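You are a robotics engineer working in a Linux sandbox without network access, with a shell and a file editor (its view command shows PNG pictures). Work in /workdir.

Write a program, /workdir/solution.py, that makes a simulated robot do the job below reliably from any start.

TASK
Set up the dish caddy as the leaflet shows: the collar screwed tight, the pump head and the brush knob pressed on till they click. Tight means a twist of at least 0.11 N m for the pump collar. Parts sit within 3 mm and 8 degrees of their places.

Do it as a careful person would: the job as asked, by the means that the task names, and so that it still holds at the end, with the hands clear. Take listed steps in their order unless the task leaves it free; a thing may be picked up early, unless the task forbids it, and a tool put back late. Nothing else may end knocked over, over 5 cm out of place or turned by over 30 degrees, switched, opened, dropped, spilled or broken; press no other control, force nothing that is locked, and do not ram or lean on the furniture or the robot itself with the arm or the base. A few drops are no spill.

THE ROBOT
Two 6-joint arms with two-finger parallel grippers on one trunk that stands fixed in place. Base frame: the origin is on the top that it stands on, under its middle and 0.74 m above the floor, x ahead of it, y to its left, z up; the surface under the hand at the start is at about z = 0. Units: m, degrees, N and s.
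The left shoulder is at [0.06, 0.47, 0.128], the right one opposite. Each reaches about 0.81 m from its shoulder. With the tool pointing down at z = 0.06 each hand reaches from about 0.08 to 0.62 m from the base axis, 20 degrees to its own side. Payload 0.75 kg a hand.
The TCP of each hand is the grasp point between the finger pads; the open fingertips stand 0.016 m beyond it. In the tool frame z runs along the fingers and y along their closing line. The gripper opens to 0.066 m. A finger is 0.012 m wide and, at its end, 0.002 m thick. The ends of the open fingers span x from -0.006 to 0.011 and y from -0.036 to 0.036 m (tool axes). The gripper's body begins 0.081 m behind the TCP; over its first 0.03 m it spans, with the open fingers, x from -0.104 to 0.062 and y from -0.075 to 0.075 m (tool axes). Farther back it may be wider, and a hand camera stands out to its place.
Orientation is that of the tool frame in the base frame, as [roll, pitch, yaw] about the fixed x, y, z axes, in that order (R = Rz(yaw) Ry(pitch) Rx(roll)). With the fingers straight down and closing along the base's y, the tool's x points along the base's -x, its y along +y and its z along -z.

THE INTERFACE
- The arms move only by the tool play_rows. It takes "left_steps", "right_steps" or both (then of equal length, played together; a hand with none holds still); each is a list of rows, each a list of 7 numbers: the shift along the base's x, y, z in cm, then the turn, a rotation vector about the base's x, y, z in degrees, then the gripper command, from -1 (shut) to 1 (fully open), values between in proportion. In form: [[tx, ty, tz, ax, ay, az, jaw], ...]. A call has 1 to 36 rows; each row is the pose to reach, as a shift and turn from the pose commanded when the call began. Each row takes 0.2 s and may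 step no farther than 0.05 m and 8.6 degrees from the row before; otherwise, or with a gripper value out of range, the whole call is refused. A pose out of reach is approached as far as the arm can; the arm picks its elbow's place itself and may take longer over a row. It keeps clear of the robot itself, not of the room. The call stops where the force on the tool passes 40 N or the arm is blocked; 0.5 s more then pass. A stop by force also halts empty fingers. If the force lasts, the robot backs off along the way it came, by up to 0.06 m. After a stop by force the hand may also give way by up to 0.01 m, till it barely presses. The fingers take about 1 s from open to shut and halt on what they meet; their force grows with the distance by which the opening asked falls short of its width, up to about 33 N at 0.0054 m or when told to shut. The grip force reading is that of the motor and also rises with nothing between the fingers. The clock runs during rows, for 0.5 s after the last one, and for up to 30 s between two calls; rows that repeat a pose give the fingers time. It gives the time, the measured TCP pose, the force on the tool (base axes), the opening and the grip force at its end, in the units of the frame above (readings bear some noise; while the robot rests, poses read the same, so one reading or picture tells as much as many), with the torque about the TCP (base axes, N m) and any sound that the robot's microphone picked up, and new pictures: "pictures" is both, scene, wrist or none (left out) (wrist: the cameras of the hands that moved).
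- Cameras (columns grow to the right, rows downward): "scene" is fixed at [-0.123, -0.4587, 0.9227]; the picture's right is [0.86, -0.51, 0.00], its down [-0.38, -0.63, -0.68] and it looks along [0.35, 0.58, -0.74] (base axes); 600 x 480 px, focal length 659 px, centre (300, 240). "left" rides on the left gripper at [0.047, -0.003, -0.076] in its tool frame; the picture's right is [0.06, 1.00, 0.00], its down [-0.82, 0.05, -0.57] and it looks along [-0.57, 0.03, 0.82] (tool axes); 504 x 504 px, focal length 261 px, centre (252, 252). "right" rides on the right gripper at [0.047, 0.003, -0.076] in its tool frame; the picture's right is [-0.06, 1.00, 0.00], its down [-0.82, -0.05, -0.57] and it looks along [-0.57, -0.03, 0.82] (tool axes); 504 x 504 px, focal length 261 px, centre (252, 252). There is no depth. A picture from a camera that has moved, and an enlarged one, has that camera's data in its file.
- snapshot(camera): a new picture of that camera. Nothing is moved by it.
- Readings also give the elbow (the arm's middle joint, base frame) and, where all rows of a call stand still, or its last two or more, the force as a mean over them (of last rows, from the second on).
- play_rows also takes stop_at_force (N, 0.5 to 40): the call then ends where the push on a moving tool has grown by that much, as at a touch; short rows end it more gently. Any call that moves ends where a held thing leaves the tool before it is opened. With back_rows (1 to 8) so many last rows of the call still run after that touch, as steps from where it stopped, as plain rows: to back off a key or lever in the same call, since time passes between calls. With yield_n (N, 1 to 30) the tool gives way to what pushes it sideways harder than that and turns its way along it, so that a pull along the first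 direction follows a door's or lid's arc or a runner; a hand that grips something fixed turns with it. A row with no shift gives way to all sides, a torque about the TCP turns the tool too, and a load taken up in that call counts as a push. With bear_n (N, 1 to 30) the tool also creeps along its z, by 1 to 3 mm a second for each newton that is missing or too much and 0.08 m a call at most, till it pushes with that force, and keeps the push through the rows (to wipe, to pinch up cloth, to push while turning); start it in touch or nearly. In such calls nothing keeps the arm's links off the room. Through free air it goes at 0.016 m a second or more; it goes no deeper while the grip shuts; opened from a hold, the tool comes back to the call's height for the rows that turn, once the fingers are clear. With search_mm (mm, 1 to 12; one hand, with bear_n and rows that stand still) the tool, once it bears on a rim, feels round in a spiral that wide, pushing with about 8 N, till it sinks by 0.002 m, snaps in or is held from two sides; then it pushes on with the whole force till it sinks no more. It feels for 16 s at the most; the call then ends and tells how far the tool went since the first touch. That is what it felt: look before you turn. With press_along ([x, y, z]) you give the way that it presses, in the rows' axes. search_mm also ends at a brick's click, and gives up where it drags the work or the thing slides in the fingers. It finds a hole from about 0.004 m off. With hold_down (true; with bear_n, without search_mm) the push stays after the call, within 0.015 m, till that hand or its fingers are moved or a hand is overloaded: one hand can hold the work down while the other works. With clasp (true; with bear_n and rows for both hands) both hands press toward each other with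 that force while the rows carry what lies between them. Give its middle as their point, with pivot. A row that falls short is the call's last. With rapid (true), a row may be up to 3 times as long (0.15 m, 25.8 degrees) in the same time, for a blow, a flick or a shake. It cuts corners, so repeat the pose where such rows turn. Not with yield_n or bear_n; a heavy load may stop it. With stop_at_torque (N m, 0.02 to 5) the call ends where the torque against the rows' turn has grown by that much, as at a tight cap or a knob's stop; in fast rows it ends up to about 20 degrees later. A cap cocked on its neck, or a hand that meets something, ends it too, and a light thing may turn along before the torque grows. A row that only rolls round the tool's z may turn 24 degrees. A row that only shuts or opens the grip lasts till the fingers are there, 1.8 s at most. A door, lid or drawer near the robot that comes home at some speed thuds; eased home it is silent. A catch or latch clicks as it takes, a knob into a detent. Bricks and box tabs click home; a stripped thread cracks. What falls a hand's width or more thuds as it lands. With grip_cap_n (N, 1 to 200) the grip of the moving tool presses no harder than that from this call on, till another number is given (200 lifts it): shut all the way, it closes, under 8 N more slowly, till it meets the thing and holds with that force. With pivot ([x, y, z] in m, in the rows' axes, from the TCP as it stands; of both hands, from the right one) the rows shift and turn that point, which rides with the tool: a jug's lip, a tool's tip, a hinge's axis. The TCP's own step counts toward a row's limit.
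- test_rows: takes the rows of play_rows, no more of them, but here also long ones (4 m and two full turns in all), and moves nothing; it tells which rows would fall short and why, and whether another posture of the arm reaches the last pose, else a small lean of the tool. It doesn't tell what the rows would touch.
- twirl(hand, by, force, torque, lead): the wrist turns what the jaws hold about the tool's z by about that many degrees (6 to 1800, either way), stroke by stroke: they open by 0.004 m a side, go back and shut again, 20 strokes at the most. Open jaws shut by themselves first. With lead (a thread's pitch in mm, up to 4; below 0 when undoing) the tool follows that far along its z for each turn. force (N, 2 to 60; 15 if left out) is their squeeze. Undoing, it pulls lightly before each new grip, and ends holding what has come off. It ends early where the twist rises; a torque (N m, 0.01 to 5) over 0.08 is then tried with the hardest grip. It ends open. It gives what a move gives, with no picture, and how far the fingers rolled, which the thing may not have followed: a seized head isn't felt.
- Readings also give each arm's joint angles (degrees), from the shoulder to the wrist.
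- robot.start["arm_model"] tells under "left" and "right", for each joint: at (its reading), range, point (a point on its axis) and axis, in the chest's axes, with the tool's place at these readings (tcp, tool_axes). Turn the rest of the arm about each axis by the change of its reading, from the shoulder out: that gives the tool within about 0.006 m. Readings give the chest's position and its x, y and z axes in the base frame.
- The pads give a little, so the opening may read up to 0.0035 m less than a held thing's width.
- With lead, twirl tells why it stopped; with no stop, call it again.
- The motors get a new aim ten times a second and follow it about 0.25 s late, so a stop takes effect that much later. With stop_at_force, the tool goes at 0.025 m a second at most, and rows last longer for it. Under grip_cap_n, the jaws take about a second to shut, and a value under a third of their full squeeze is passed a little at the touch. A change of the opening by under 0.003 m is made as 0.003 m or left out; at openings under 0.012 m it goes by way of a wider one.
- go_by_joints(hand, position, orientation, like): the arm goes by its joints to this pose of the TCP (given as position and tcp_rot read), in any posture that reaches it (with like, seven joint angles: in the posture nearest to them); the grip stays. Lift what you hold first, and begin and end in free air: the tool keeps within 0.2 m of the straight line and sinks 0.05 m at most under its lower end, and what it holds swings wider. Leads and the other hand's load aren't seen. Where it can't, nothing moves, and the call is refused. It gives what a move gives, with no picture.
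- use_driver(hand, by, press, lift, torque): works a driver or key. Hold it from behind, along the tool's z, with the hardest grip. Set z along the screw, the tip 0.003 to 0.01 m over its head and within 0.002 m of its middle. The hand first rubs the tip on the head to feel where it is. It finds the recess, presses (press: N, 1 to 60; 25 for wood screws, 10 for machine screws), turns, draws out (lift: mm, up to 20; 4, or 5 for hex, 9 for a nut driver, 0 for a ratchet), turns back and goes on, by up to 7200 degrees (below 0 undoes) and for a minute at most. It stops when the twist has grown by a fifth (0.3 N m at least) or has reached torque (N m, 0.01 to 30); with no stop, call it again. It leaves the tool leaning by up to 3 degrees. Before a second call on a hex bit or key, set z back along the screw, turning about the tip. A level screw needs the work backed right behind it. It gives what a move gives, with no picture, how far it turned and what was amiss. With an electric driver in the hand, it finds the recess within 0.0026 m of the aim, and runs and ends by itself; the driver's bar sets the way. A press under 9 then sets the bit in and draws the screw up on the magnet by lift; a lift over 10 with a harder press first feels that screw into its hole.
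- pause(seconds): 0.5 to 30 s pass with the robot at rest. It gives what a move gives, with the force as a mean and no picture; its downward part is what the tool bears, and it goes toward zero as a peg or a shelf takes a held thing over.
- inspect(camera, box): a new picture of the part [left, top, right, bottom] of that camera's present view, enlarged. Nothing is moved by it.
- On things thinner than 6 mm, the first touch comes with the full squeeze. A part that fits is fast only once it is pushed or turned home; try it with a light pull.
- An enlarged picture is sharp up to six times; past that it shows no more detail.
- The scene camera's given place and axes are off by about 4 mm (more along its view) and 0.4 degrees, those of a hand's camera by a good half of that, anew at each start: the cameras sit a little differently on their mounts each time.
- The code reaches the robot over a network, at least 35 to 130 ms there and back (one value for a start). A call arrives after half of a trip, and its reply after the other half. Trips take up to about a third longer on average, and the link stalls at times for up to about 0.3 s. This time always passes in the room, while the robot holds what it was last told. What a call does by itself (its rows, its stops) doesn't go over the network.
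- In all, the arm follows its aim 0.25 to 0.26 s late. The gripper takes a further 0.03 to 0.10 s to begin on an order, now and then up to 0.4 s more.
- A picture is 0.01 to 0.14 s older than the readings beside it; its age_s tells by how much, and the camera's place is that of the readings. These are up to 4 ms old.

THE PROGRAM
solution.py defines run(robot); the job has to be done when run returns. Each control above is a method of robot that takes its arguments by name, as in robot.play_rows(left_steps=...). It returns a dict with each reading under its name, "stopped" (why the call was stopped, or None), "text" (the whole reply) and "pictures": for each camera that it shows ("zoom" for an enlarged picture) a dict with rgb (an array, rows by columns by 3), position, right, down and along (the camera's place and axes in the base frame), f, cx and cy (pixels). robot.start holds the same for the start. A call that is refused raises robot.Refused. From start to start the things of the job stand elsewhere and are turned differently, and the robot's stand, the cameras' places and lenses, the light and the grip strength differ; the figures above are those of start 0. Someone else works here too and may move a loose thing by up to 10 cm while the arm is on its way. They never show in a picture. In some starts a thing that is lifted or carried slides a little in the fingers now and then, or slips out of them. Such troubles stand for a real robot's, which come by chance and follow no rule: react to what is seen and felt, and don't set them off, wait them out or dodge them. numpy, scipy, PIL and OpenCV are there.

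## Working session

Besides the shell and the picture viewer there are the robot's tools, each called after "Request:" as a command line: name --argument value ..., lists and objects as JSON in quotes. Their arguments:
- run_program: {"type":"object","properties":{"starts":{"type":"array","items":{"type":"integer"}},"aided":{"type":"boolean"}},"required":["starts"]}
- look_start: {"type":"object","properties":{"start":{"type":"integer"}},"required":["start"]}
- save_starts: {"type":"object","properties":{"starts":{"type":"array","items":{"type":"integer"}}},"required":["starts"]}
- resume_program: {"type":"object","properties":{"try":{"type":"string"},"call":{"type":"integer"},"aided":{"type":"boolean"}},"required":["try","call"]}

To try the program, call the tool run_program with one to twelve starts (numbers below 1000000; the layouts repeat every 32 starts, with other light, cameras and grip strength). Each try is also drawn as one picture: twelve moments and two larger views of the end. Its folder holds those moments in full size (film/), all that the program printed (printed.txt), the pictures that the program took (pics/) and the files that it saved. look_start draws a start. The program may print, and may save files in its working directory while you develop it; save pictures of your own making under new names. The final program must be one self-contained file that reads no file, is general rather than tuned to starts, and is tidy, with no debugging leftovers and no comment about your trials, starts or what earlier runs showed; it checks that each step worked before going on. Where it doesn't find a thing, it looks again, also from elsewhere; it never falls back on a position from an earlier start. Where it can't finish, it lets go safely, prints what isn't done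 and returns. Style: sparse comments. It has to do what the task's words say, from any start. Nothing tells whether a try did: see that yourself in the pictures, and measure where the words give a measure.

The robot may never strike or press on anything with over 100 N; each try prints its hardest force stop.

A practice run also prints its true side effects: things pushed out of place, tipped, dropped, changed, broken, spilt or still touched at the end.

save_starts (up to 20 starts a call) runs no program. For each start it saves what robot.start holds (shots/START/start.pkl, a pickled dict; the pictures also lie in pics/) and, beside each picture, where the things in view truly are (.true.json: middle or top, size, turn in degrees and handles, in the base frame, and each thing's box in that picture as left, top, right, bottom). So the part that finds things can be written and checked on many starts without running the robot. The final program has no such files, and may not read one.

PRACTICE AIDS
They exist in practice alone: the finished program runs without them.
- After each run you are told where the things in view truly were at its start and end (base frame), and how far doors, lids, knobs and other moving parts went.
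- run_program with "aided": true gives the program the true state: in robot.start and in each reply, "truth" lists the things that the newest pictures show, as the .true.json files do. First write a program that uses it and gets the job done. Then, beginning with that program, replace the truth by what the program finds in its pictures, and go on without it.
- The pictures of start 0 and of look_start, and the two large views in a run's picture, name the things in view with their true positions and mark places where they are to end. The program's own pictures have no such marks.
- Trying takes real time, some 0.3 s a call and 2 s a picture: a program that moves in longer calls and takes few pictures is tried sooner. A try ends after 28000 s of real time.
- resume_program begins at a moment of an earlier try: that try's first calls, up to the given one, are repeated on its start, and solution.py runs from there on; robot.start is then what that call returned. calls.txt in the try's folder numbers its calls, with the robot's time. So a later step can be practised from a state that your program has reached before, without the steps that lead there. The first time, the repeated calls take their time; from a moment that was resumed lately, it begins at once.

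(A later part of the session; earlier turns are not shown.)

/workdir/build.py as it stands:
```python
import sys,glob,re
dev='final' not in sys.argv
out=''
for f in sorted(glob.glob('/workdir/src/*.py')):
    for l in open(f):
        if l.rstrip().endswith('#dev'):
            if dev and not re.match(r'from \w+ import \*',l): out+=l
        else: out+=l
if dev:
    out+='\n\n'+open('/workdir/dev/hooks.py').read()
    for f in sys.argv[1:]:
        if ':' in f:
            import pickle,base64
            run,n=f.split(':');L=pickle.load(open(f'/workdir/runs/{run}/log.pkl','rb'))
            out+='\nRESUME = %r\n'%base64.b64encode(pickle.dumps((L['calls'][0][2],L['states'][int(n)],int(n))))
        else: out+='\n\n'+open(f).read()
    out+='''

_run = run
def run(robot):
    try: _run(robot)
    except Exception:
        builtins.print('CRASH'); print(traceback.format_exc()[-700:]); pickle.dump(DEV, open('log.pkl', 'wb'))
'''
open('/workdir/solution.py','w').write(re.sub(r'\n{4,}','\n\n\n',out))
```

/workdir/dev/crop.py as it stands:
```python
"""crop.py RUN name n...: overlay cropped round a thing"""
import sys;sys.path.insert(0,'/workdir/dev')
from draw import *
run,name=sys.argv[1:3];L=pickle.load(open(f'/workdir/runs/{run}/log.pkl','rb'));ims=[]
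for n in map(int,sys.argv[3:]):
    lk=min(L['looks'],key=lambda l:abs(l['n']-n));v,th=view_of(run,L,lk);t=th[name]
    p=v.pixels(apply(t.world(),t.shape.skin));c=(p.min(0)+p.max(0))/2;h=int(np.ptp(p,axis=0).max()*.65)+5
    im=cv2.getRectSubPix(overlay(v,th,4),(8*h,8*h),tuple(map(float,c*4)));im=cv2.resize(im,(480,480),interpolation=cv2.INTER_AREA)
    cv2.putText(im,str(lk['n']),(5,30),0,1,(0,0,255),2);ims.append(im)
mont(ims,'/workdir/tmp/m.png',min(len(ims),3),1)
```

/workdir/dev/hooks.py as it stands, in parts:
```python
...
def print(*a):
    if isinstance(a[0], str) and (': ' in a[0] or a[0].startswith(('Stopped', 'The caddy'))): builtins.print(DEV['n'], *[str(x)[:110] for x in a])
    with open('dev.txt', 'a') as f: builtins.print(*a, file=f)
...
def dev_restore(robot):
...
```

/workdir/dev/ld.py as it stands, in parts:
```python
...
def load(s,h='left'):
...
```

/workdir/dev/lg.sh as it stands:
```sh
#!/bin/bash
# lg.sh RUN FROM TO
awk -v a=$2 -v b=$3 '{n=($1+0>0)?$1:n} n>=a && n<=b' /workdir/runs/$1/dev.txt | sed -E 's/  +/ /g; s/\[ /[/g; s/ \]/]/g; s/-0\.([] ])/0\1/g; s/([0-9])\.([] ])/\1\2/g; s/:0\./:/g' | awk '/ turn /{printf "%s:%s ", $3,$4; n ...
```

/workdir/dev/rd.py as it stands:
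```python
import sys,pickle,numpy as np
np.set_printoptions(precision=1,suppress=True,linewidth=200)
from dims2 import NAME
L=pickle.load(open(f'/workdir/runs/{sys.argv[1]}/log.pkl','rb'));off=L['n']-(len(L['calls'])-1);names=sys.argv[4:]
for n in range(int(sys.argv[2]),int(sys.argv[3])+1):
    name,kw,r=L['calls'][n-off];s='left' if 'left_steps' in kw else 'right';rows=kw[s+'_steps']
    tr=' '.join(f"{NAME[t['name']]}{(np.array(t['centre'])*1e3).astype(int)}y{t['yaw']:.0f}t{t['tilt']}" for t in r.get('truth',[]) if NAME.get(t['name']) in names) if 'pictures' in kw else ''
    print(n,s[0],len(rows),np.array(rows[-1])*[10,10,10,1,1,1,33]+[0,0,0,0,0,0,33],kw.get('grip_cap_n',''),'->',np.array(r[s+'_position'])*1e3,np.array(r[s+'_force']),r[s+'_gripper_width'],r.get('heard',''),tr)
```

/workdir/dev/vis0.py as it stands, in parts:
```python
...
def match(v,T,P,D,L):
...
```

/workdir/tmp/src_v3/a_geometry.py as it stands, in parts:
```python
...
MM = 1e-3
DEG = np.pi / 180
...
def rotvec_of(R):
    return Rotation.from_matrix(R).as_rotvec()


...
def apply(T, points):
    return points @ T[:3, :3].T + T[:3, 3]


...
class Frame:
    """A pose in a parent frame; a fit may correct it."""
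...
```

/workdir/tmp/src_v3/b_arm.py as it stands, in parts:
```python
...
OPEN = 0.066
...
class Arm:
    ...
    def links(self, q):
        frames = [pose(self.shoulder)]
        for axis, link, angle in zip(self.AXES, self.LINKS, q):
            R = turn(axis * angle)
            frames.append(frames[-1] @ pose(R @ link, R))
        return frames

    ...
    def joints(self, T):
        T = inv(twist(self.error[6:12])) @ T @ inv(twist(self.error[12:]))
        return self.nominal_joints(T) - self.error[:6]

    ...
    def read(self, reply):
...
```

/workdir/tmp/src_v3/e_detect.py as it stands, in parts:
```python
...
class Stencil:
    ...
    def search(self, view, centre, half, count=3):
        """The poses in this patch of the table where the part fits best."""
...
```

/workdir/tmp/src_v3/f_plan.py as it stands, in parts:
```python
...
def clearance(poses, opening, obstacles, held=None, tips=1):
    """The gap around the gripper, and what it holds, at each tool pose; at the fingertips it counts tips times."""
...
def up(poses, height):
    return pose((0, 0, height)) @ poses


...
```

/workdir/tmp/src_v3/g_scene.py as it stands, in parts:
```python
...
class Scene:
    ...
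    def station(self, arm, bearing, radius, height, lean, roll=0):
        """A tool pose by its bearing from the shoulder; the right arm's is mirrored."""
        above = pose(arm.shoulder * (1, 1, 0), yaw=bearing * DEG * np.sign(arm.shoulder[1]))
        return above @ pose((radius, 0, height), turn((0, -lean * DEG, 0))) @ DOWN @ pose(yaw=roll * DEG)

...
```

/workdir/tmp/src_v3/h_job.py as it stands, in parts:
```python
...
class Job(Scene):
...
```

View /workdir/tmp/m.png

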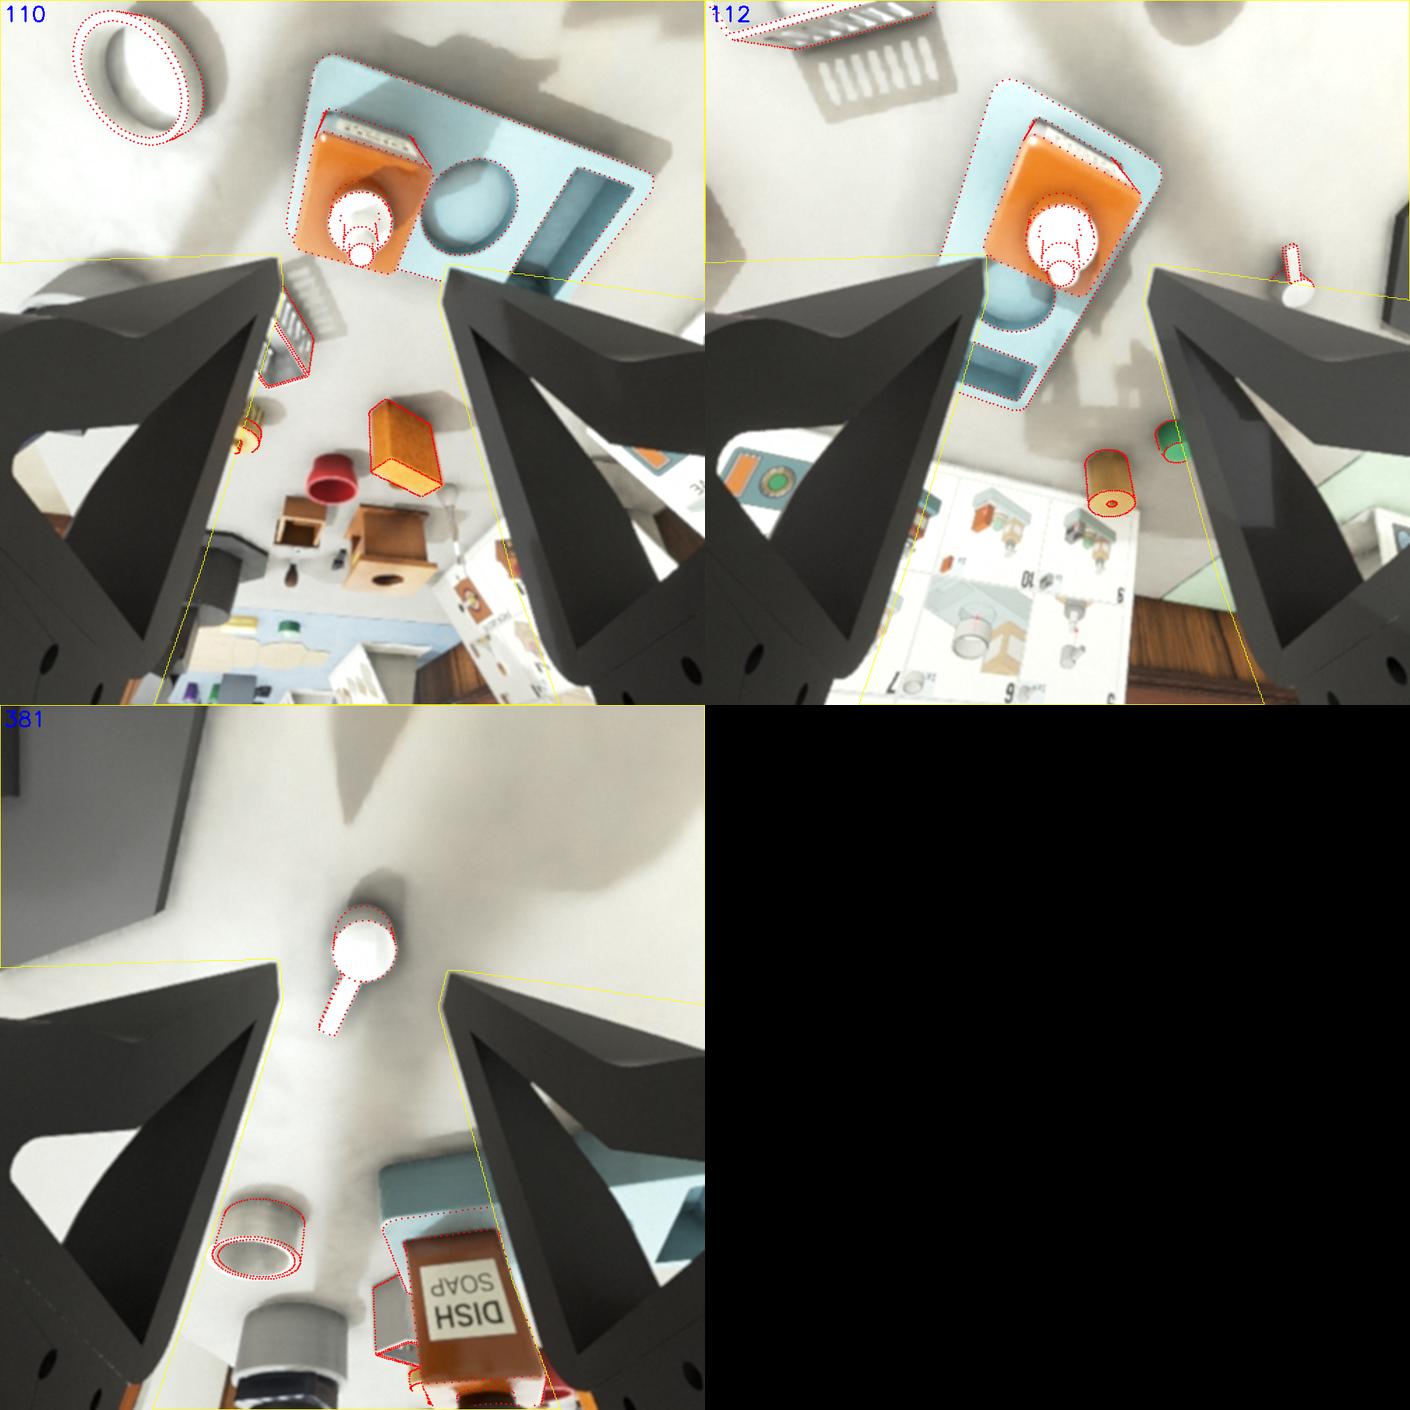

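```bash
cd /workdir && python3 - <<'EOF'
import pickle,numpy as np,re
def show(run,ns,side,full=False):
    L=pickle.load(open(f'runs/{run}/log.pkl','rb'))
    for n in ns:
        r=L['calls'][n][2];print(n,r[side+'_joint angles'],r[side+'_tcp_rot'],[k for k in r if k not in L['calls'][0][2] and k!='stopped'])
        t=[l for l in r['text'].split('\n') if not re.match(r'(left|right|chest|time)[_ ]',l)]
        print('   ',str(t)[:300])
    return L
L=show('019_start110',[381,383,385,387],'left')
print([ (np.round(j['range'])) for j in [L['calls'][0][2]['arm_model']['left']]])
L=show('019_start103',[0,1],'right')
print(L['calls'][0][2]['arm_model']['right']['tcp'], np.round(L['calls'][1][1]['right_steps'][:8],1)[:,:3].tolist())
EOF
head -5 runs/006_start7/calls.txt | cut -c1-250
```

```text
381 [46.9, -27.9, 0.0, 149.4, 6.0, 59.8, -61.5] [-176.3, 3.8, 74.8] ['left_mean force', 'right_mean force', "left joints allow a turn about the tool's z of"]
    []
383 [47.5, -23.4, 0.0, 152.3, 5.5, 52.7, -60.5] [-176.4, 2.9, 75.5] ['left hand out of reach, approached as far as the arm can', "left joints allow a turn about the tool's z of"]
    []
385 [47.2, -23.8, 0.0, 152.3, 5.9, 56.0, -61.1] [-173.7, 1.8, 75.4] ['left hand out of reach, approached as far as the arm can', "left joints allow a turn about the tool's z of"]
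    []
387 [46.9, -28.7, 0.0, 150.0, 6.5, 66.4, -60.3] [-170.4, 1.0, 76.0] ["left joints allow a turn about the tool's z of"]
    []
[array([[-175.,  175.],
       [-104.,   70.],
       [   0.,    0.],
       [   2.,  178.],
       [-175.,  175.],
       [-105.,  126.],
       [-175.,  175.]])]
0 [64.2, 50.2, 0.0, 11.6, 0.0, 119.3, 64.1] [-179.0, -0.5, -179.9] []
    []
1 [36.3, 41.9, 0.0, 1.0, 1.1, 127.1, 37.0] [173.3, 7.6, 179.5] ["right joints allow a turn about the tool's z of", 'stops so far', 'stopped in row 34 (right hand)']
    ['stops so far: 1', 'stopped in row 34 (right hand): the arm was blocked; the commanded pose is now the measured one']
[0.29, 0.0066, 0.0879] [[-0.1, -0.1, 0.8], [-0.0, -0.1, 1.1], [-0.0, -0.0, 1.6], [0.0, 0.0, 2.2], [0.0, 0.1, 3.0], [0.1, 0.1, 4.0], [0.0, 0.1, 5.1], [-0.0, -0.0, 6.3]]
1 2.0 s play_rows
2 4.6 s play_rows
3 6.6 s play_rows
4 8.5 s play_rows
5 11.3 s play_rows
```

```bash
cd /workdir && cat > dev/held.py <<'EOF'
"""held.py RUNPAT...: in-hand error (tool axes, mm) at the looks over the seat, and number of offers"""
import sys,pickle,glob,re,numpy as np
sys.path.insert(0,'/workdir/src')
from h_job import *
res={};tries={}
for pat in sys.argv[1:]:
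  for d in sorted(glob.glob(f'/workdir/runs/{pat}*')):
    L=pickle.load(open(d+'/log.pkl','rb'));seen=set()
    txt=open(d+'/dev.txt').read().split('\n');off={int(l.split()[0]) for l in txt if ' offer ' in l}
    name=None
    for l in txt:
        if ' plan ' in l: name=l.split()[2]
        if 'rests at' in l: tries.setdefault(name,{}).setdefault(d,0);tries[name][d]+=1
    for lk in L['looks']:
        n,tr=lk['held'],lk['truth']
        if lk['n'] in off and n in tr and 'caddy' in tr and n not in seen and 'caddy' in lk['marks']:
            seen.add(n);T=lk['things'][n];c=np.array([0,-.0123 if n=='head' else 0,tr[n]['size'][2]/2])
            e=apply(T,c)-lk['things']['caddy'][:3,3]-tr[n]['centre']+(*tr['caddy']['centre'][:2],0)
            res.setdefault(n,[]).append(np.r_[(lk['hand'][:3,:3].T@e)[:2]/MM,e[2]/MM,lk['marks'].get(n,0)*100])
np.set_printoptions(precision=1,suppress=True,linewidth=200)
for n,v in res.items():
    v=np.array(v);print(n,len(v),'mean',v.mean(0),'sd',v.std(0),'min',v.min(0),'max',v.max(0),'tries',''.join(map(str,tries[n].values())))
EOF
python3 dev/held.py 018 019; grep "plan sponge" runs/019_start115/dev.txt | head -1; grep -h " slide " runs/01[89]*/dev.txt | python3 -c "
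import sys,re,numpy as np
for l in sys.stdin:
    v=np.array(re.findall(r'-?\d+\.\d*',l.split('[')[1]),float)
    if np.abs(v[:3]).max()>2.5 or np.abs(v[3:]).max()>4: print(re.sub(r' +',' ',l.strip()),end=' | ')
"; bash dev/lg.sh 019_start106 368 400 | cut -c1-110
```

```text
bottle 16 mean [-0.5 -0.2  1.7 60. ] sd [ 0.8  1.9  5.5 15.4] min [-2.4 -7.3 -1.1 18.8] max [ 1.1  1.8 17.9 75.2] tries 1111111112111111
pump 16 mean [-0.6  0.3 -1.6 75. ] sd [0.8 0.5 1.8 4.8] min [-3.  -1.2 -6.  66.5] max [ 0.4  0.9  0.3 82.1] tries 1111111115111111
collar 16 mean [-0.7  0.2 -0.2 59.3] sd [0.6 0.4 0.4 5. ] min [-1.8 -0.8 -0.7 49.1] max [ 0.4  1.1  0.6 69.7] tries 1111111111111111
head 15 mean [ 0.3  0.2  0.6 62.6] sd [1.2 0.5 0.7 6.5] min [-1.6 -0.7 -1.  45.9] max [ 2.6  0.7  1.6 71.7] tries 611111211111111
cup 15 mean [ 0.5 -0.1  0.2 72.4] sd [0.4 0.7 0.2 6.9] min [-0.1 -2.3 -0.2 53.7] max [ 1.3  0.9  0.5 80.9] tries 112111111111111
brush 15 mean [ 0.3  0.  -0.1 70.4] sd [0.6 0.3 0.6 8. ] min [-0.6 -0.6 -1.3 55.7] max [ 1.3  0.7  1.  83. ] tries 211111111111111
knob 15 mean [ 0.8  0.1  0.7 82.2] sd [0.4 0.5 0.4 6.9] min [ 0.1 -0.9  0.1 70.1] max [ 1.6  0.8  1.5 94.5] tries 111121112111111
basket 14 mean [ 0.2 -0.1  0.2 80.5] sd [0.8 0.4 0.5 7.5] min [-1.3 -0.7 -0.6 56.5] max [ 1.4  0.9  1.4 88.8] tries 11121111112112
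sponge 14 mean [ 1.6 -0.3  1.4 83.8] sd [1.3 0.4 0.9 4.5] min [-0.7 -1.1  0.2 73.4] max [ 5.   0.2  4.  91.4] tries 11121111112141
336 plan sponge [  1.3  90.  270.  -12. ]
80 slide 57 [ 2.7 0. -3.8 0. 0.6 0. ] | 81 slide 83 [ 2.2 -0.1 -2.9 0. 0.4 0. ] | 226 slide 51 [ -2.5 -0.3 7. -0.5 -11. 0.2] | 60 slide 44 [ 0.3 0.1 8.7 0. -0.7 -0.3] | 89 slide 68 [-2.5 0. 3.8 0.1 2. 0. ] | 106 slide 77 [ 2.3 -0.2 -3.4 -0. 1.6 0. ] | 130 slide 67 [-1.4 0. 2.8 0.1 1.6 0. ] | 205 slide 67 [-4.2 0.1 5. 0.7 10.9 -1.3] | 221 slide 52 [-1.9 0. 3.2 -0.5 -6. 0. ] | 203 slide 59 [-1.4 -0.6 2.6 -1.7 4.3 0.7] | 210 slide 58 [-1.3 -0.3 6.9 0.2 -1.5 -0.3] | 384 slide 53 [ 12.6 0.2 -1.8 -0.6 -38.6 0.1] | 372 gripped 37.4 12.7
373 look caddy:93 sponge:81 basket:75 [-0.2 0 1.5 0 0.1 0] held err [0.6 0.7 -0.4] tilt 0.3/0
373 in hand [-0.4 -0.5 0.1 -0.2 0.4 0.1]
374 STOPPED stopped in row 4 (left hand): the held thing left the tool; the commanded pose is now the measured
basket: stopped in row 4 (left hand): the held thing left the tool; the commanded pose is now the measured one
378 off centre brush 1.1
378 plan basket [0.7 90 90 -6]
380 look caddy:88 cup:72 sponge:78 basket:82 [0 -0.1 0.5 0 0 0] 
388 gripped 37.4 14.0
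389 look caddy:94 sponge:82 basket:75 [-0.2 0 1.2 0 0.1 0] held err [0.1 0.7 -0.8] tilt 0.3/0
389 in hand [-0.2 1 -1.1 0.4 0 0]
391 STOPPED stopped in row 9 (left hand): the held thing left the tool; the commanded pose is now the measured
basket: stopped in row 9 (left hand): the held thing left the tool; the commanded pose is now the measured one
395 off centre brush 1.1
395 plan basket [0.7 90 90 -6]
397 look caddy:79 cup:44 sponge:79 brush:93 basket:11 [0 -0.2 0.1 0 0.1 0] 
397 found basket 40 [216.7 161.2]
397 look caddy:77 cup:48 sponge:78 brush:26 basket:38 [0.1 -0.2 0.2 0 0 0] 
```

```bash
cd /workdir && grep -H "bottle:.*held err" runs/01[89]*/dev.txt | python3 -c "
import sys,re,numpy as np
for l in sys.stdin:
    n=int(l.split(':')[1].split()[0])
    v=np.array(re.findall(r'-?\d+\.\d*',l.split('held err')[1])[:3],float)
    if n<75 and np.abs(v).max()>4: print(l[5:17],end=' ')
" | tr ' ' '\n' | sort | uniq -c; bash dev/lg.sh 019_start110 25 72 | grep -v down| cut -c1-130; bash dev/lg.sh 019_start115 340 386 | grep -v down | sed -E 's/(caddy|cup|brush|knob|bottle|collar|head|holder):[0-9]+ //g' | cut -c1-110
```

```text
      1 018_start101
      1 018_start102
      3 019_start106
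      7 019_start110
25 look caddy:96 sponge:78 bottle:74 basket:58 [0.1 0.2 0.1 -0.1 0 0] 
31 gripped 49.0 28.3
32 look caddy:84 sponge:69 bottle:60 [0.1 0.1 0.5 0 0.1 0] held err [4.1 3.3 -1.2] tilt 0.5/0
32 in hand [1.2 -0.8 0.4 -0.2 -0.7 -0.3]
35 look caddy:69 bottle:27 basket:44 cup:62 [-0.2 0 0.5 0 -0.2 0] held err [0.6 -2 13.9] tilt 0.7/2
35 slide 29 [0 0 0 0 0 0]
40 look caddy:79 bottle:28 basket:55 cup:65 [0 0.1 0.5 0 -0.1 0] held err [0.6 -2.4 14.2] tilt 0.2/2
40 offer 32.0 [0.7 -1.5 0.7]
45 look caddy:80 bottle:30 basket:56 cup:72 [0 0 0.5 0.1 -0.1 0] held err [0.5 -1.9 14.8] tilt 0.2/2
45 offer 32.0 [0.6 -1 0.3]
50 look caddy:78 bottle:34 basket:57 cup:62 [0 0 0.5 0.1 -0.1 0] held err [-0.1 -2.9 13] tilt 0.5/2
50 offer 32.0 [-0.6 -1 -0.5]
55 look caddy:81 bottle:30 basket:54 cup:51 [0 0.1 0.3 0.2 -0.1 0] held err [0.3 -2.9 13.5] tilt 1.0/1
55 offer 32.0 [-1.3 -1.8 0]
60 look caddy:68 bottle:29 basket:62 cup:64 [-0.1 0 0.2 0.1 -0.1 0] held err [-0.3 -2 13.2] tilt 0.3/0
60 slide 44 [0.3 0.1 8.7 0 -0.7 -0.3]
60 rests at 12.6 -0.7
66 look caddy:72 bottle:50 basket:61 cup:67 [0 -0.1 0.6 0 -0.2 0] held err [-0.2 -3 -0.4] tilt 0.5/1
66 offer 32.0 [0 0.4 0.2]
348 gripped 18.6 5.3
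349 look sponge:88 [0 0 0.1 0 0 0] held err [-0.4 -0.4 1.2] tilt 1.4/0
349 in hand [-0.2 -2.3 0 -1.6 0.1 0.1]
353 look sponge:70 basket:81 [-0.1 0 0.4 0.1 0 0] held err [-2.1 -0.4 2.6] tilt 0.7/3
353 slide 80 [0.2 -0.1 -0.3 0.7 1.7 0]
358 look sponge:78 basket:83 [0 0 0.2 0.1 0 0] held err [-4.4 -1.8 4] tilt 1.3/5
358 offer 47.0 [-0.9 -0.3 2]
362 look sponge:83 basket:84 [0 0 0.1 0.1 0 0] held err [-4.3 -1.1 3.1] tilt 0.2/6
362 offer 47.0 [-0.1 0.4 0.1]
366 look sponge:68 basket:53 [-0.1 0 0.7 0 0 0] held err [-6.5 -2.2 1.1] tilt 0.5/18
366 slide 69 [0 0.1 -0.1 -0.5 0 -0.1]
366 rests at 33.8 34.1
372 look sponge:53 basket:60 [-0.1 0 0.6 0.1 0.1 0] held err [-6.1 -1.3 1.6] tilt 1.6/18
372 offer 47.0 [2.3 0.6 0.6]
374 look sponge:71 basket:79 [0 0 0.3 0.1 0.1 0] held err [-6.7 -1.9 1.4] tilt 2.9/17
374 offer 47.0 [0.8 0 0.5]
384 look sponge:25 basket:48 [-0.1 0 0.7 0 0 0] held err [-6.6 -1.4 -6.5] tilt 0.1/41
384 slide 53 [12.6 0.2 -1.8 -0.6 -38.6 0.1]
384 rests at 15.4 27.0
```

```bash
cd /workdir && python3 dev/crop.py 019_start115 sponge 349 362 366; for r in 018_start101 018_start102 019_start106 019_start114; do grep "bottle:.*held err" runs/$r/dev.txt | head -4 | sed -E 's/ look.*held err//; s/ +/ /g' | tr '\n' '|'; echo; done
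```

```text
37 [ 0.3 -0.4 0.1] tilt 1.0/1|40 [ 0.1 0. -0.4] tilt 0.7/1|47 [ 0.2 -0.1 -0.7] tilt 0.3/0|59 [-1.1 0.8 -0.1] tilt 0.4/0|
36 [ 0.5 -1. -0.2] tilt 0.3/1|41 [ 0.3 -1.4 -0.1] tilt 0.2/0|48 [ 0.6 -1.2 -0.1] tilt 0.3/0|63 [ 0.5 0.1 -1.4] tilt 1.1/1|
36 [ 0.8 -2.1 26.1] tilt 2.0/5|41 [-0.8 -6.5 17.9] tilt 2.0/14|46 [-0.2 -3.5 13.1] tilt 0.5/10|51 [ 0.3 -0.3 1.4] tilt 2.2/2|
38 [ 1.1 -0.2 -0.8] tilt 0.7/0|43 [ 0.4 0.1 -0.1] tilt 0.1/0|50 [ 0.3 0.1 -0.4] tilt 0.1/0|66 [ 1.4 0.3 -1. ] tilt 0.2/0|
```

View /workdir/tmp/m.png

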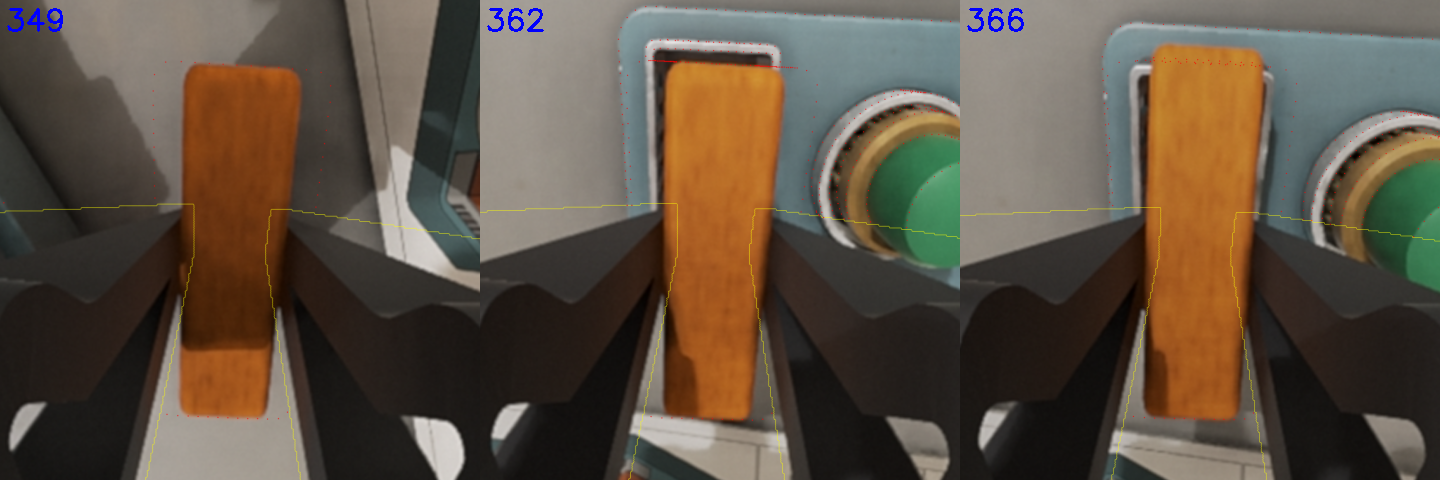

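```bash
cd /workdir
cat > dev/x.py <<'EOF'
def run(robot):
    job=dev_restore(robot);arm=job.left;robot=job.robot
    def rows(poses):
        s=arm.links(arm.aim)[-1]
        return np.round([[*(T[:3,3]-s[:3,3])*100,*rotvec_of(T[:3,:3]@s[:3,:3].T)/DEG,1] for T in poses],3).tolist()
    H=arm.links(arm.q)[-1]
    r=robot.test_rows(left_steps=rows([up(H,-.02),up(H,-.045),up(H,.03)]));builtins.print({k:v for k,v in r.items() if k!='pictures'})
    out=[]
    for bearing in (-55,-90):
      for z in (.02,.06,.12):
        for roll in range(-150,151,30):
            rs=np.arange(.30,.10,-.01)
            r=robot.test_rows(left_steps=rows([job.station(arm,bearing,x,z,0,roll) for x in rs]));out.append((bearing,z,roll,r['text']))
    pickle.dump(out,open('tr.pkl','wb'));builtins.print(out[3])
EOF
python3 build.py 019_start110:381 dev/x.py && python3 -c "import solution"
```

```text
(no output)
```

Request:
resume_program --try "019_start110" --call 381

```text
start 110: the program ran to its end; ended at 715 s after 67 calls; force stops 0; side effects: none; picture: runs/020_start110/film.png
truly, at the start (base frame, m): stoneware caddy middle [0.23, 0.156, 0.017], turned -3.0 degrees; amber soap bottle middle [0.307, 0.055, 0.052], turned 9.0 degrees; soap pump middle [0.399, 0.315, 0.068], turned -83.0 degrees; drip cup middle [0.045, 0.174, 0.013], turned 77.0 degrees; pot brush middle [0.108, -0.096, 0.023], turned 178.0 degrees; sponge basket middle [0.126, 0.035, 0.023], turned 34.0 degrees; dry orange sponge middle [0.268, -0.064, 0.036], turned 64.0 degrees; pump collar middle [0.309, 0.432, 0.008], turned -96.0 degrees; pump head middle [0.158, 0.329, 0.009], turned -41.0 degrees; brush knob middle [0.33, 0.351, 0.014], turned 53.0 degrees; burr ring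 middle [0.355, -0.415, 0.012], turned -90.0 degrees; mill case middle [0.315, -0.29, 0.037], turned -90.0 degrees; wooden pump holder middle [0.399, 0.315, 0.023], turned -83.0 degrees; coffee mill leaflet middle [0.564, -0.29, 0.133], turned -90.0 degrees; grounds drawer middle [0.195, -0.292, 0.018], turned 0.0 degrees; burr shaft middle [0.365, -0.18, 0.052], turned -90.0 degrees
truly, at the end (base frame, m): stoneware caddy middle [0.23, 0.156, 0.017], turned -3.0 degrees; amber soap bottle middle [0.167, 0.159, 0.058], turned -3.0 degrees; soap pump middle [0.167, 0.159, 0.079], turned -140.0 degrees; drip cup middle [0.045, 0.174, 0.013], turned 77.0 degrees; pot brush middle [0.108, -0.096, 0.023], turned 178.0 degrees; sponge basket middle [0.126, 0.035, 0.023], turned 34.0 degrees; dry orange sponge middle [0.268, -0.064, 0.036], turned 64.0 degrees; pump collar middle [0.167, 0.159, 0.106], turned -157.0 degrees; pump head middle [0.158, 0.329, 0.009], turned -41.0 degrees; brush knob middle [0.33, 0.351, 0.014], turned 53.0 degrees; wooden pump holder middle [0.398, 0.315, 0.023], turned -83.0 degrees; burr ring middle [0.355, -0.415, 0.012], turned -90.0 degrees; shaft bridge middle [0.275, -0.42, 0.008], turned -90.0 degrees; mill case middle [0.315, -0.29, 0.037], turned -90.0 degrees; steel thumb nut middle [0.0, 0.625, 0.009], turned -90.0 degrees; coarse strainer middle [0.25, 0.67, 0.019], turned -90.0 degrees
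{'stopped': None, 'text': "left hand would fall short: row 2 (row 2: the arm would meet the robot's body; short by 0.016 m and 0.0 degrees; another posture of the arm reaches the last pose)", 'left hand would fall short': "row 2 (row 2: the arm would meet the robot's body; short by 0.016 m and 0.0 degrees; another posture of the arm reaches the last pose)"}
(-55, 0.02, -60, "left hand would fall short: row 15, 16, 17, 18, 19, 20 (row 15: the arm would meet the robot's body; short by 0.011 m and 0.0 degrees; no clear posture reaches the last pose from here)")
```

```bash
cd /workdir && python3 - <<'EOF'
import pickle,re,sys
sys.path.insert(0,'/workdir/src')
from h_job import *
class R: start=pickle.load(open('/workdir/runs/019_start110/log.pkl','rb'))['calls'][0][2]
j=Job(R);a=j.left;prev=None
for b,z,roll,t in pickle.load(open('runs/020_start110/tr.pkl','rb')):
    if (b,z)!=prev: print('\n',b,z,end=': ');prev=b,z
    m=re.search(r'\(row (\d+): ([^;]*);',t)
    if not m: print(f'{roll}:ok',end=' ');continue
    r=.31-.01*int(m[1]);T=j.station(a,b,r,z,0,roll)
    print(f"{roll}:{r*100:.0f}{'' if 'body' in m[2] else '('+m[2][:12]+')'}/{clearance(T[None],OPEN,j.fixtures)[0]*1e3:.0f}/{a.joints(T)[2]/DEG:.0f}",end=' ')
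EOF
```

```text
 -55 0.02: -150:30(joint 6 at i)/28/129 -120:16/19/156 -90:16/17/156 -60:16/16/156 -30:16/28/156 0:13/11/161 30:14/12/159 60:16/16/156 90:16/17/156 120:16/18/156 150:15/-2/158 
 -55 0.06: -150:30(joint 6 at i)/138/126 -120:14/2/154 -90:15/18/153 -60:15/13/153 -30:14/25/154 0:12/1/157 30:13/15/156 60:15/13/153 90:15/18/153 120:15/12/153 150:14/-9/154 
 -55 0.12: -150:30(joint 6 at i)/142/119 -120:ok -90:ok -60:ok -30:ok 0:ok 30:ok 60:ok 90:ok 120:ok 150:ok 
 -90 0.02: -150:15/-2/158 -120:16/18/156 -90:15/7/158 -60:16/16/156 -30:14/11/159 0:13/11/161 30:15/20/158 60:16/16/156 90:15/7/158 120:16/18/156 150:14/-9/159 
 -90 0.06: -150:14/-9/154 -120:15/12/153 -90:15/18/153 -60:14/3/154 -30:12/6/157 0:12/1/157 30:14/25/154 60:15/13/153 90:14/9/154 120:14/2/154 150:12/-19/157 
 -90 0.12: -150:ok -120:ok -90:ok -60:ok -30:ok 0:ok 30:ok 60:ok 90:ok 120:ok 150:ok 
```

```bash
cd /workdir && bash dev/lg.sh 018_start101 188 262 | sed -E 's/(caddy|cup|brush|knob|bottle|sponge|basket|holder):[0-9]+ //g' | grep -v "^2[2-5][0-9] down" | cut -c1-100; cd dev; python3 rd.py 018_start101 196 212 head collar | grep "head\[" | cut -d']' -f4- | cut -c1-100; cd ..; python3 dev/crop.py 018_start101 head 196 201 205
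```

```text
190 look collar:65 pump:61 [0 -0.1 -0.1 -0.1 0 0] 
190 sits? collar 66 [0.4 0.3 0.3 0.5 -0.2 0.1]
190 plan head [1 70 70 12]
192 look head:67 [0.2 -0.1 0.9 0 0.1 0] 
197 gripped 20.7 33.0
198 look head:53 [0.2 0 0.7 0 0.1 0] 
198 in hand [-0.5 -0.3 0.6 0 1 -0.8]
201 look collar:49 pump:53 head:54 [0.1 -0.1 0 -0.1 -0.1 0] 
201 slide 54 [0.3 0 -0.6 0.8 0.8 0]
203 look collar:54 pump:71 head:55 [0.1 0 0.1 -0.2 -0.2 0] 
203 offer 14.0 [-0.2 -0.1 1.3]
204 down 9.0 [0.4 0.2 1.6] [-2.1 -0.8 11.7]
205 down 6.0 [1.4 -0.7 4.5] [-1.1 0.9 16.9]
206 look collar:58 pump:77 head:63 [0.1 0.1 0.1 -0.2 -0.2 0] 
206 slide 65 [0.2 0.1 -0.3 1 0.7 -0.2]
206 rests at 10.5 11.0
210 look collar:56 pump:80 head:62 [0.1 -0.1 0.1 -0.2 -0.2 0] 
210 offer 14.0 [0.9 -0.4 0.2]
215 look collar:63 pump:84 head:62 [-0.1 0 -0.2 -0.2 -0.1 0.1] 
215 offer 14.0 [0.9 0.9 -0.8]
220 look collar:61 pump:83 head:65 [0 0 0.2 -0.2 -0.2 0] 
220 offer 14.0 [0.5 0.3 -1]
223 look collar:56 pump:87 head:50 [0.1 0 0 -0.2 -0.2 0.1] 
223 slide 53 [-0.1 -0.2 0.1 -0.7 0.8 0.7]
223 rests at 11.0 11.0
226 look collar:51 pump:68 head:53 [0 0 0.1 -0.2 -0.2 0] 
226 offer 14.0 [0.8 0 0.3]
229 look collar:58 pump:74 head:56 [0 0 0.1 -0.2 -0.2 0.1] 
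229 slide 60 [0.2 0 -0.3 0.2 0.6 0.1]
229 rests at 10.3 11.1
235 look collar:57 pump:85 head:58 [0 -0.1 0.1 -0.2 -0.2 0.1] 
235 offer 14.0 [0.7 -0.1 -2.8]
238 look collar:56 pump:73 head:54 [0 0 0.1 -0.2 -0.3 0.1] 
238 slide 53 [-0.1 0 0.2 -0.6 -0.2 0.1]
238 rests at 11.2 10.7
242 look collar:59 pump:72 head:55 [0.1 0 0 -0.2 -0.2 0.1] 
242 offer 14.0 [0.3 -0.3 0.7]
245 look collar:56 pump:64 head:54 [0 0.1 0.2 -0.2 -0.2 0.1] 
245 slide 54 [-0.1 0 0.1 -0.5 0.1 0]
245 rests at 10.6 10.0
251 look collar:60 pump:78 head:55 [0 0 0 -0.2 -0.2 0.1] 
251 offer 14.0 [0.9 0.8 -2.3]
253 look collar:59 pump:62 head:54 [0 0 0.2 -0.1 -0.2 0.1] 
253 offer 14.0 [-0.3 -0.1 0.5]
257 look collar:62 head:55 [0.1 0 0.2 -0.2 -0.3 0.1] 
257 slide 54 [0 0 0 -0.2 0.1 0.1]
257 rests at 4.1 3.2
258 SOUND heard snap
258 press 4.0 [-0.1 0.1 0.5] [-9.7 4.1 19.4]
260 opened 52.6 aside -0.5
262 look collar:64 head:57 [0 0.1 0 -0.1 0 0.1] 
262 sits? head 60 [-0.1 -0.8 0 0.6 0.4 0.7]
262 plan cup [1.8 240 30 -6]
 0.0207  collar[275 315 106]y177t0 head[188  -1   9]y-118t0
 0.0207  collar[275 315 106]y177t0 head[260 315 166]y-89t1
 0.0207  collar[275 315 106]y177t0 head[263 315 153]y-88t1
 0.0207  collar[276 315 107]y177t0 head[265 314 148]y-89t1
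 0.0207  collar[275 315 106]y177t0 head[266 314 151]y-89t3
```

View /workdir/tmp/m.png

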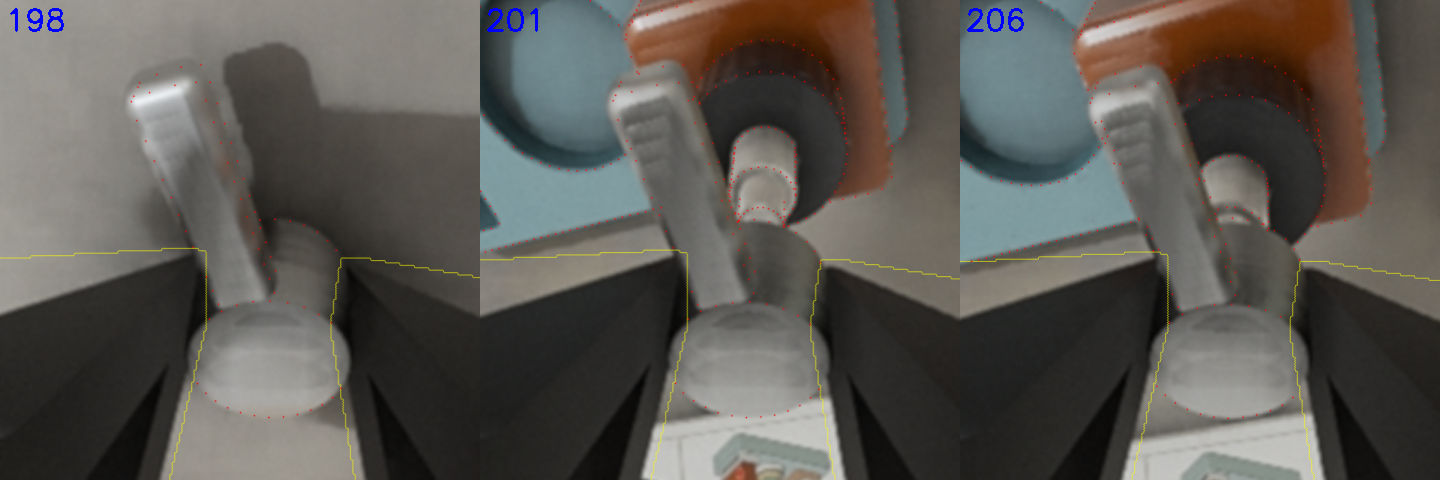

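```bash
cd /workdir; ls; wc -l src/*; cat build.py
```

```text
build.py
dev
pics
runs
shots
solution.py
src
start0
tmp
  219 src/a_geometry.py
  180 src/b_arm.py
  200 src/c_vision.py
   92 src/d_parts.py
   92 src/e_detect.py
  150 src/f_plan.py
  264 src/g_scene.py
  528 src/h_job.py
 1725 total
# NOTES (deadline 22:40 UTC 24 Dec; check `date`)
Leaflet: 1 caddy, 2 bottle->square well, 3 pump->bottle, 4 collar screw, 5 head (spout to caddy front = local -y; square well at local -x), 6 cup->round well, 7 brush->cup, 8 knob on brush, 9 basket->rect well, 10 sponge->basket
shots/0..31 saved (save_starts counted as SHOWN: no new layout left -> must say so in closing words; use fresh start numbers). dev/mont.py OUT cols scale files.. = montage. no matplotlib.
import sys,glob,re
dev='final' not in sys.argv
out=''
for f in sorted(glob.glob('/workdir/src/*.py')):
    for l in open(f):
        if l.rstrip().endswith('#dev'):
            if dev and not re.match(r'from \w+ import \*',l): out+=l
        else: out+=l
if dev:
    out+='\n\n'+open('/workdir/dev/hooks.py').read()
    for f in sys.argv[1:]:
        if ':' in f:
            import pickle,base64
            run,n=f.split(':');L=pickle.load(open(f'/workdir/runs/{run}/log.pkl','rb'))
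            out+='\nRESUME = %r\n'%base64.b64encode(pickle.dumps((L['calls'][0][2],L['states'][int(n)],int(n))))
        else: out+='\n\n'+open(f).read()
    out+='''

_run = run
def run(robot):
    try: _run(robot)
    except Exception:
        builtins.print('CRASH'); print(traceback.format_exc()[-700:]); pickle.dump(DEV, open('log.pkl', 'wb'))
'''
open('/workdir/solution.py','w').write(re.sub(r'\n{4,}','\n\n\n',out))
```

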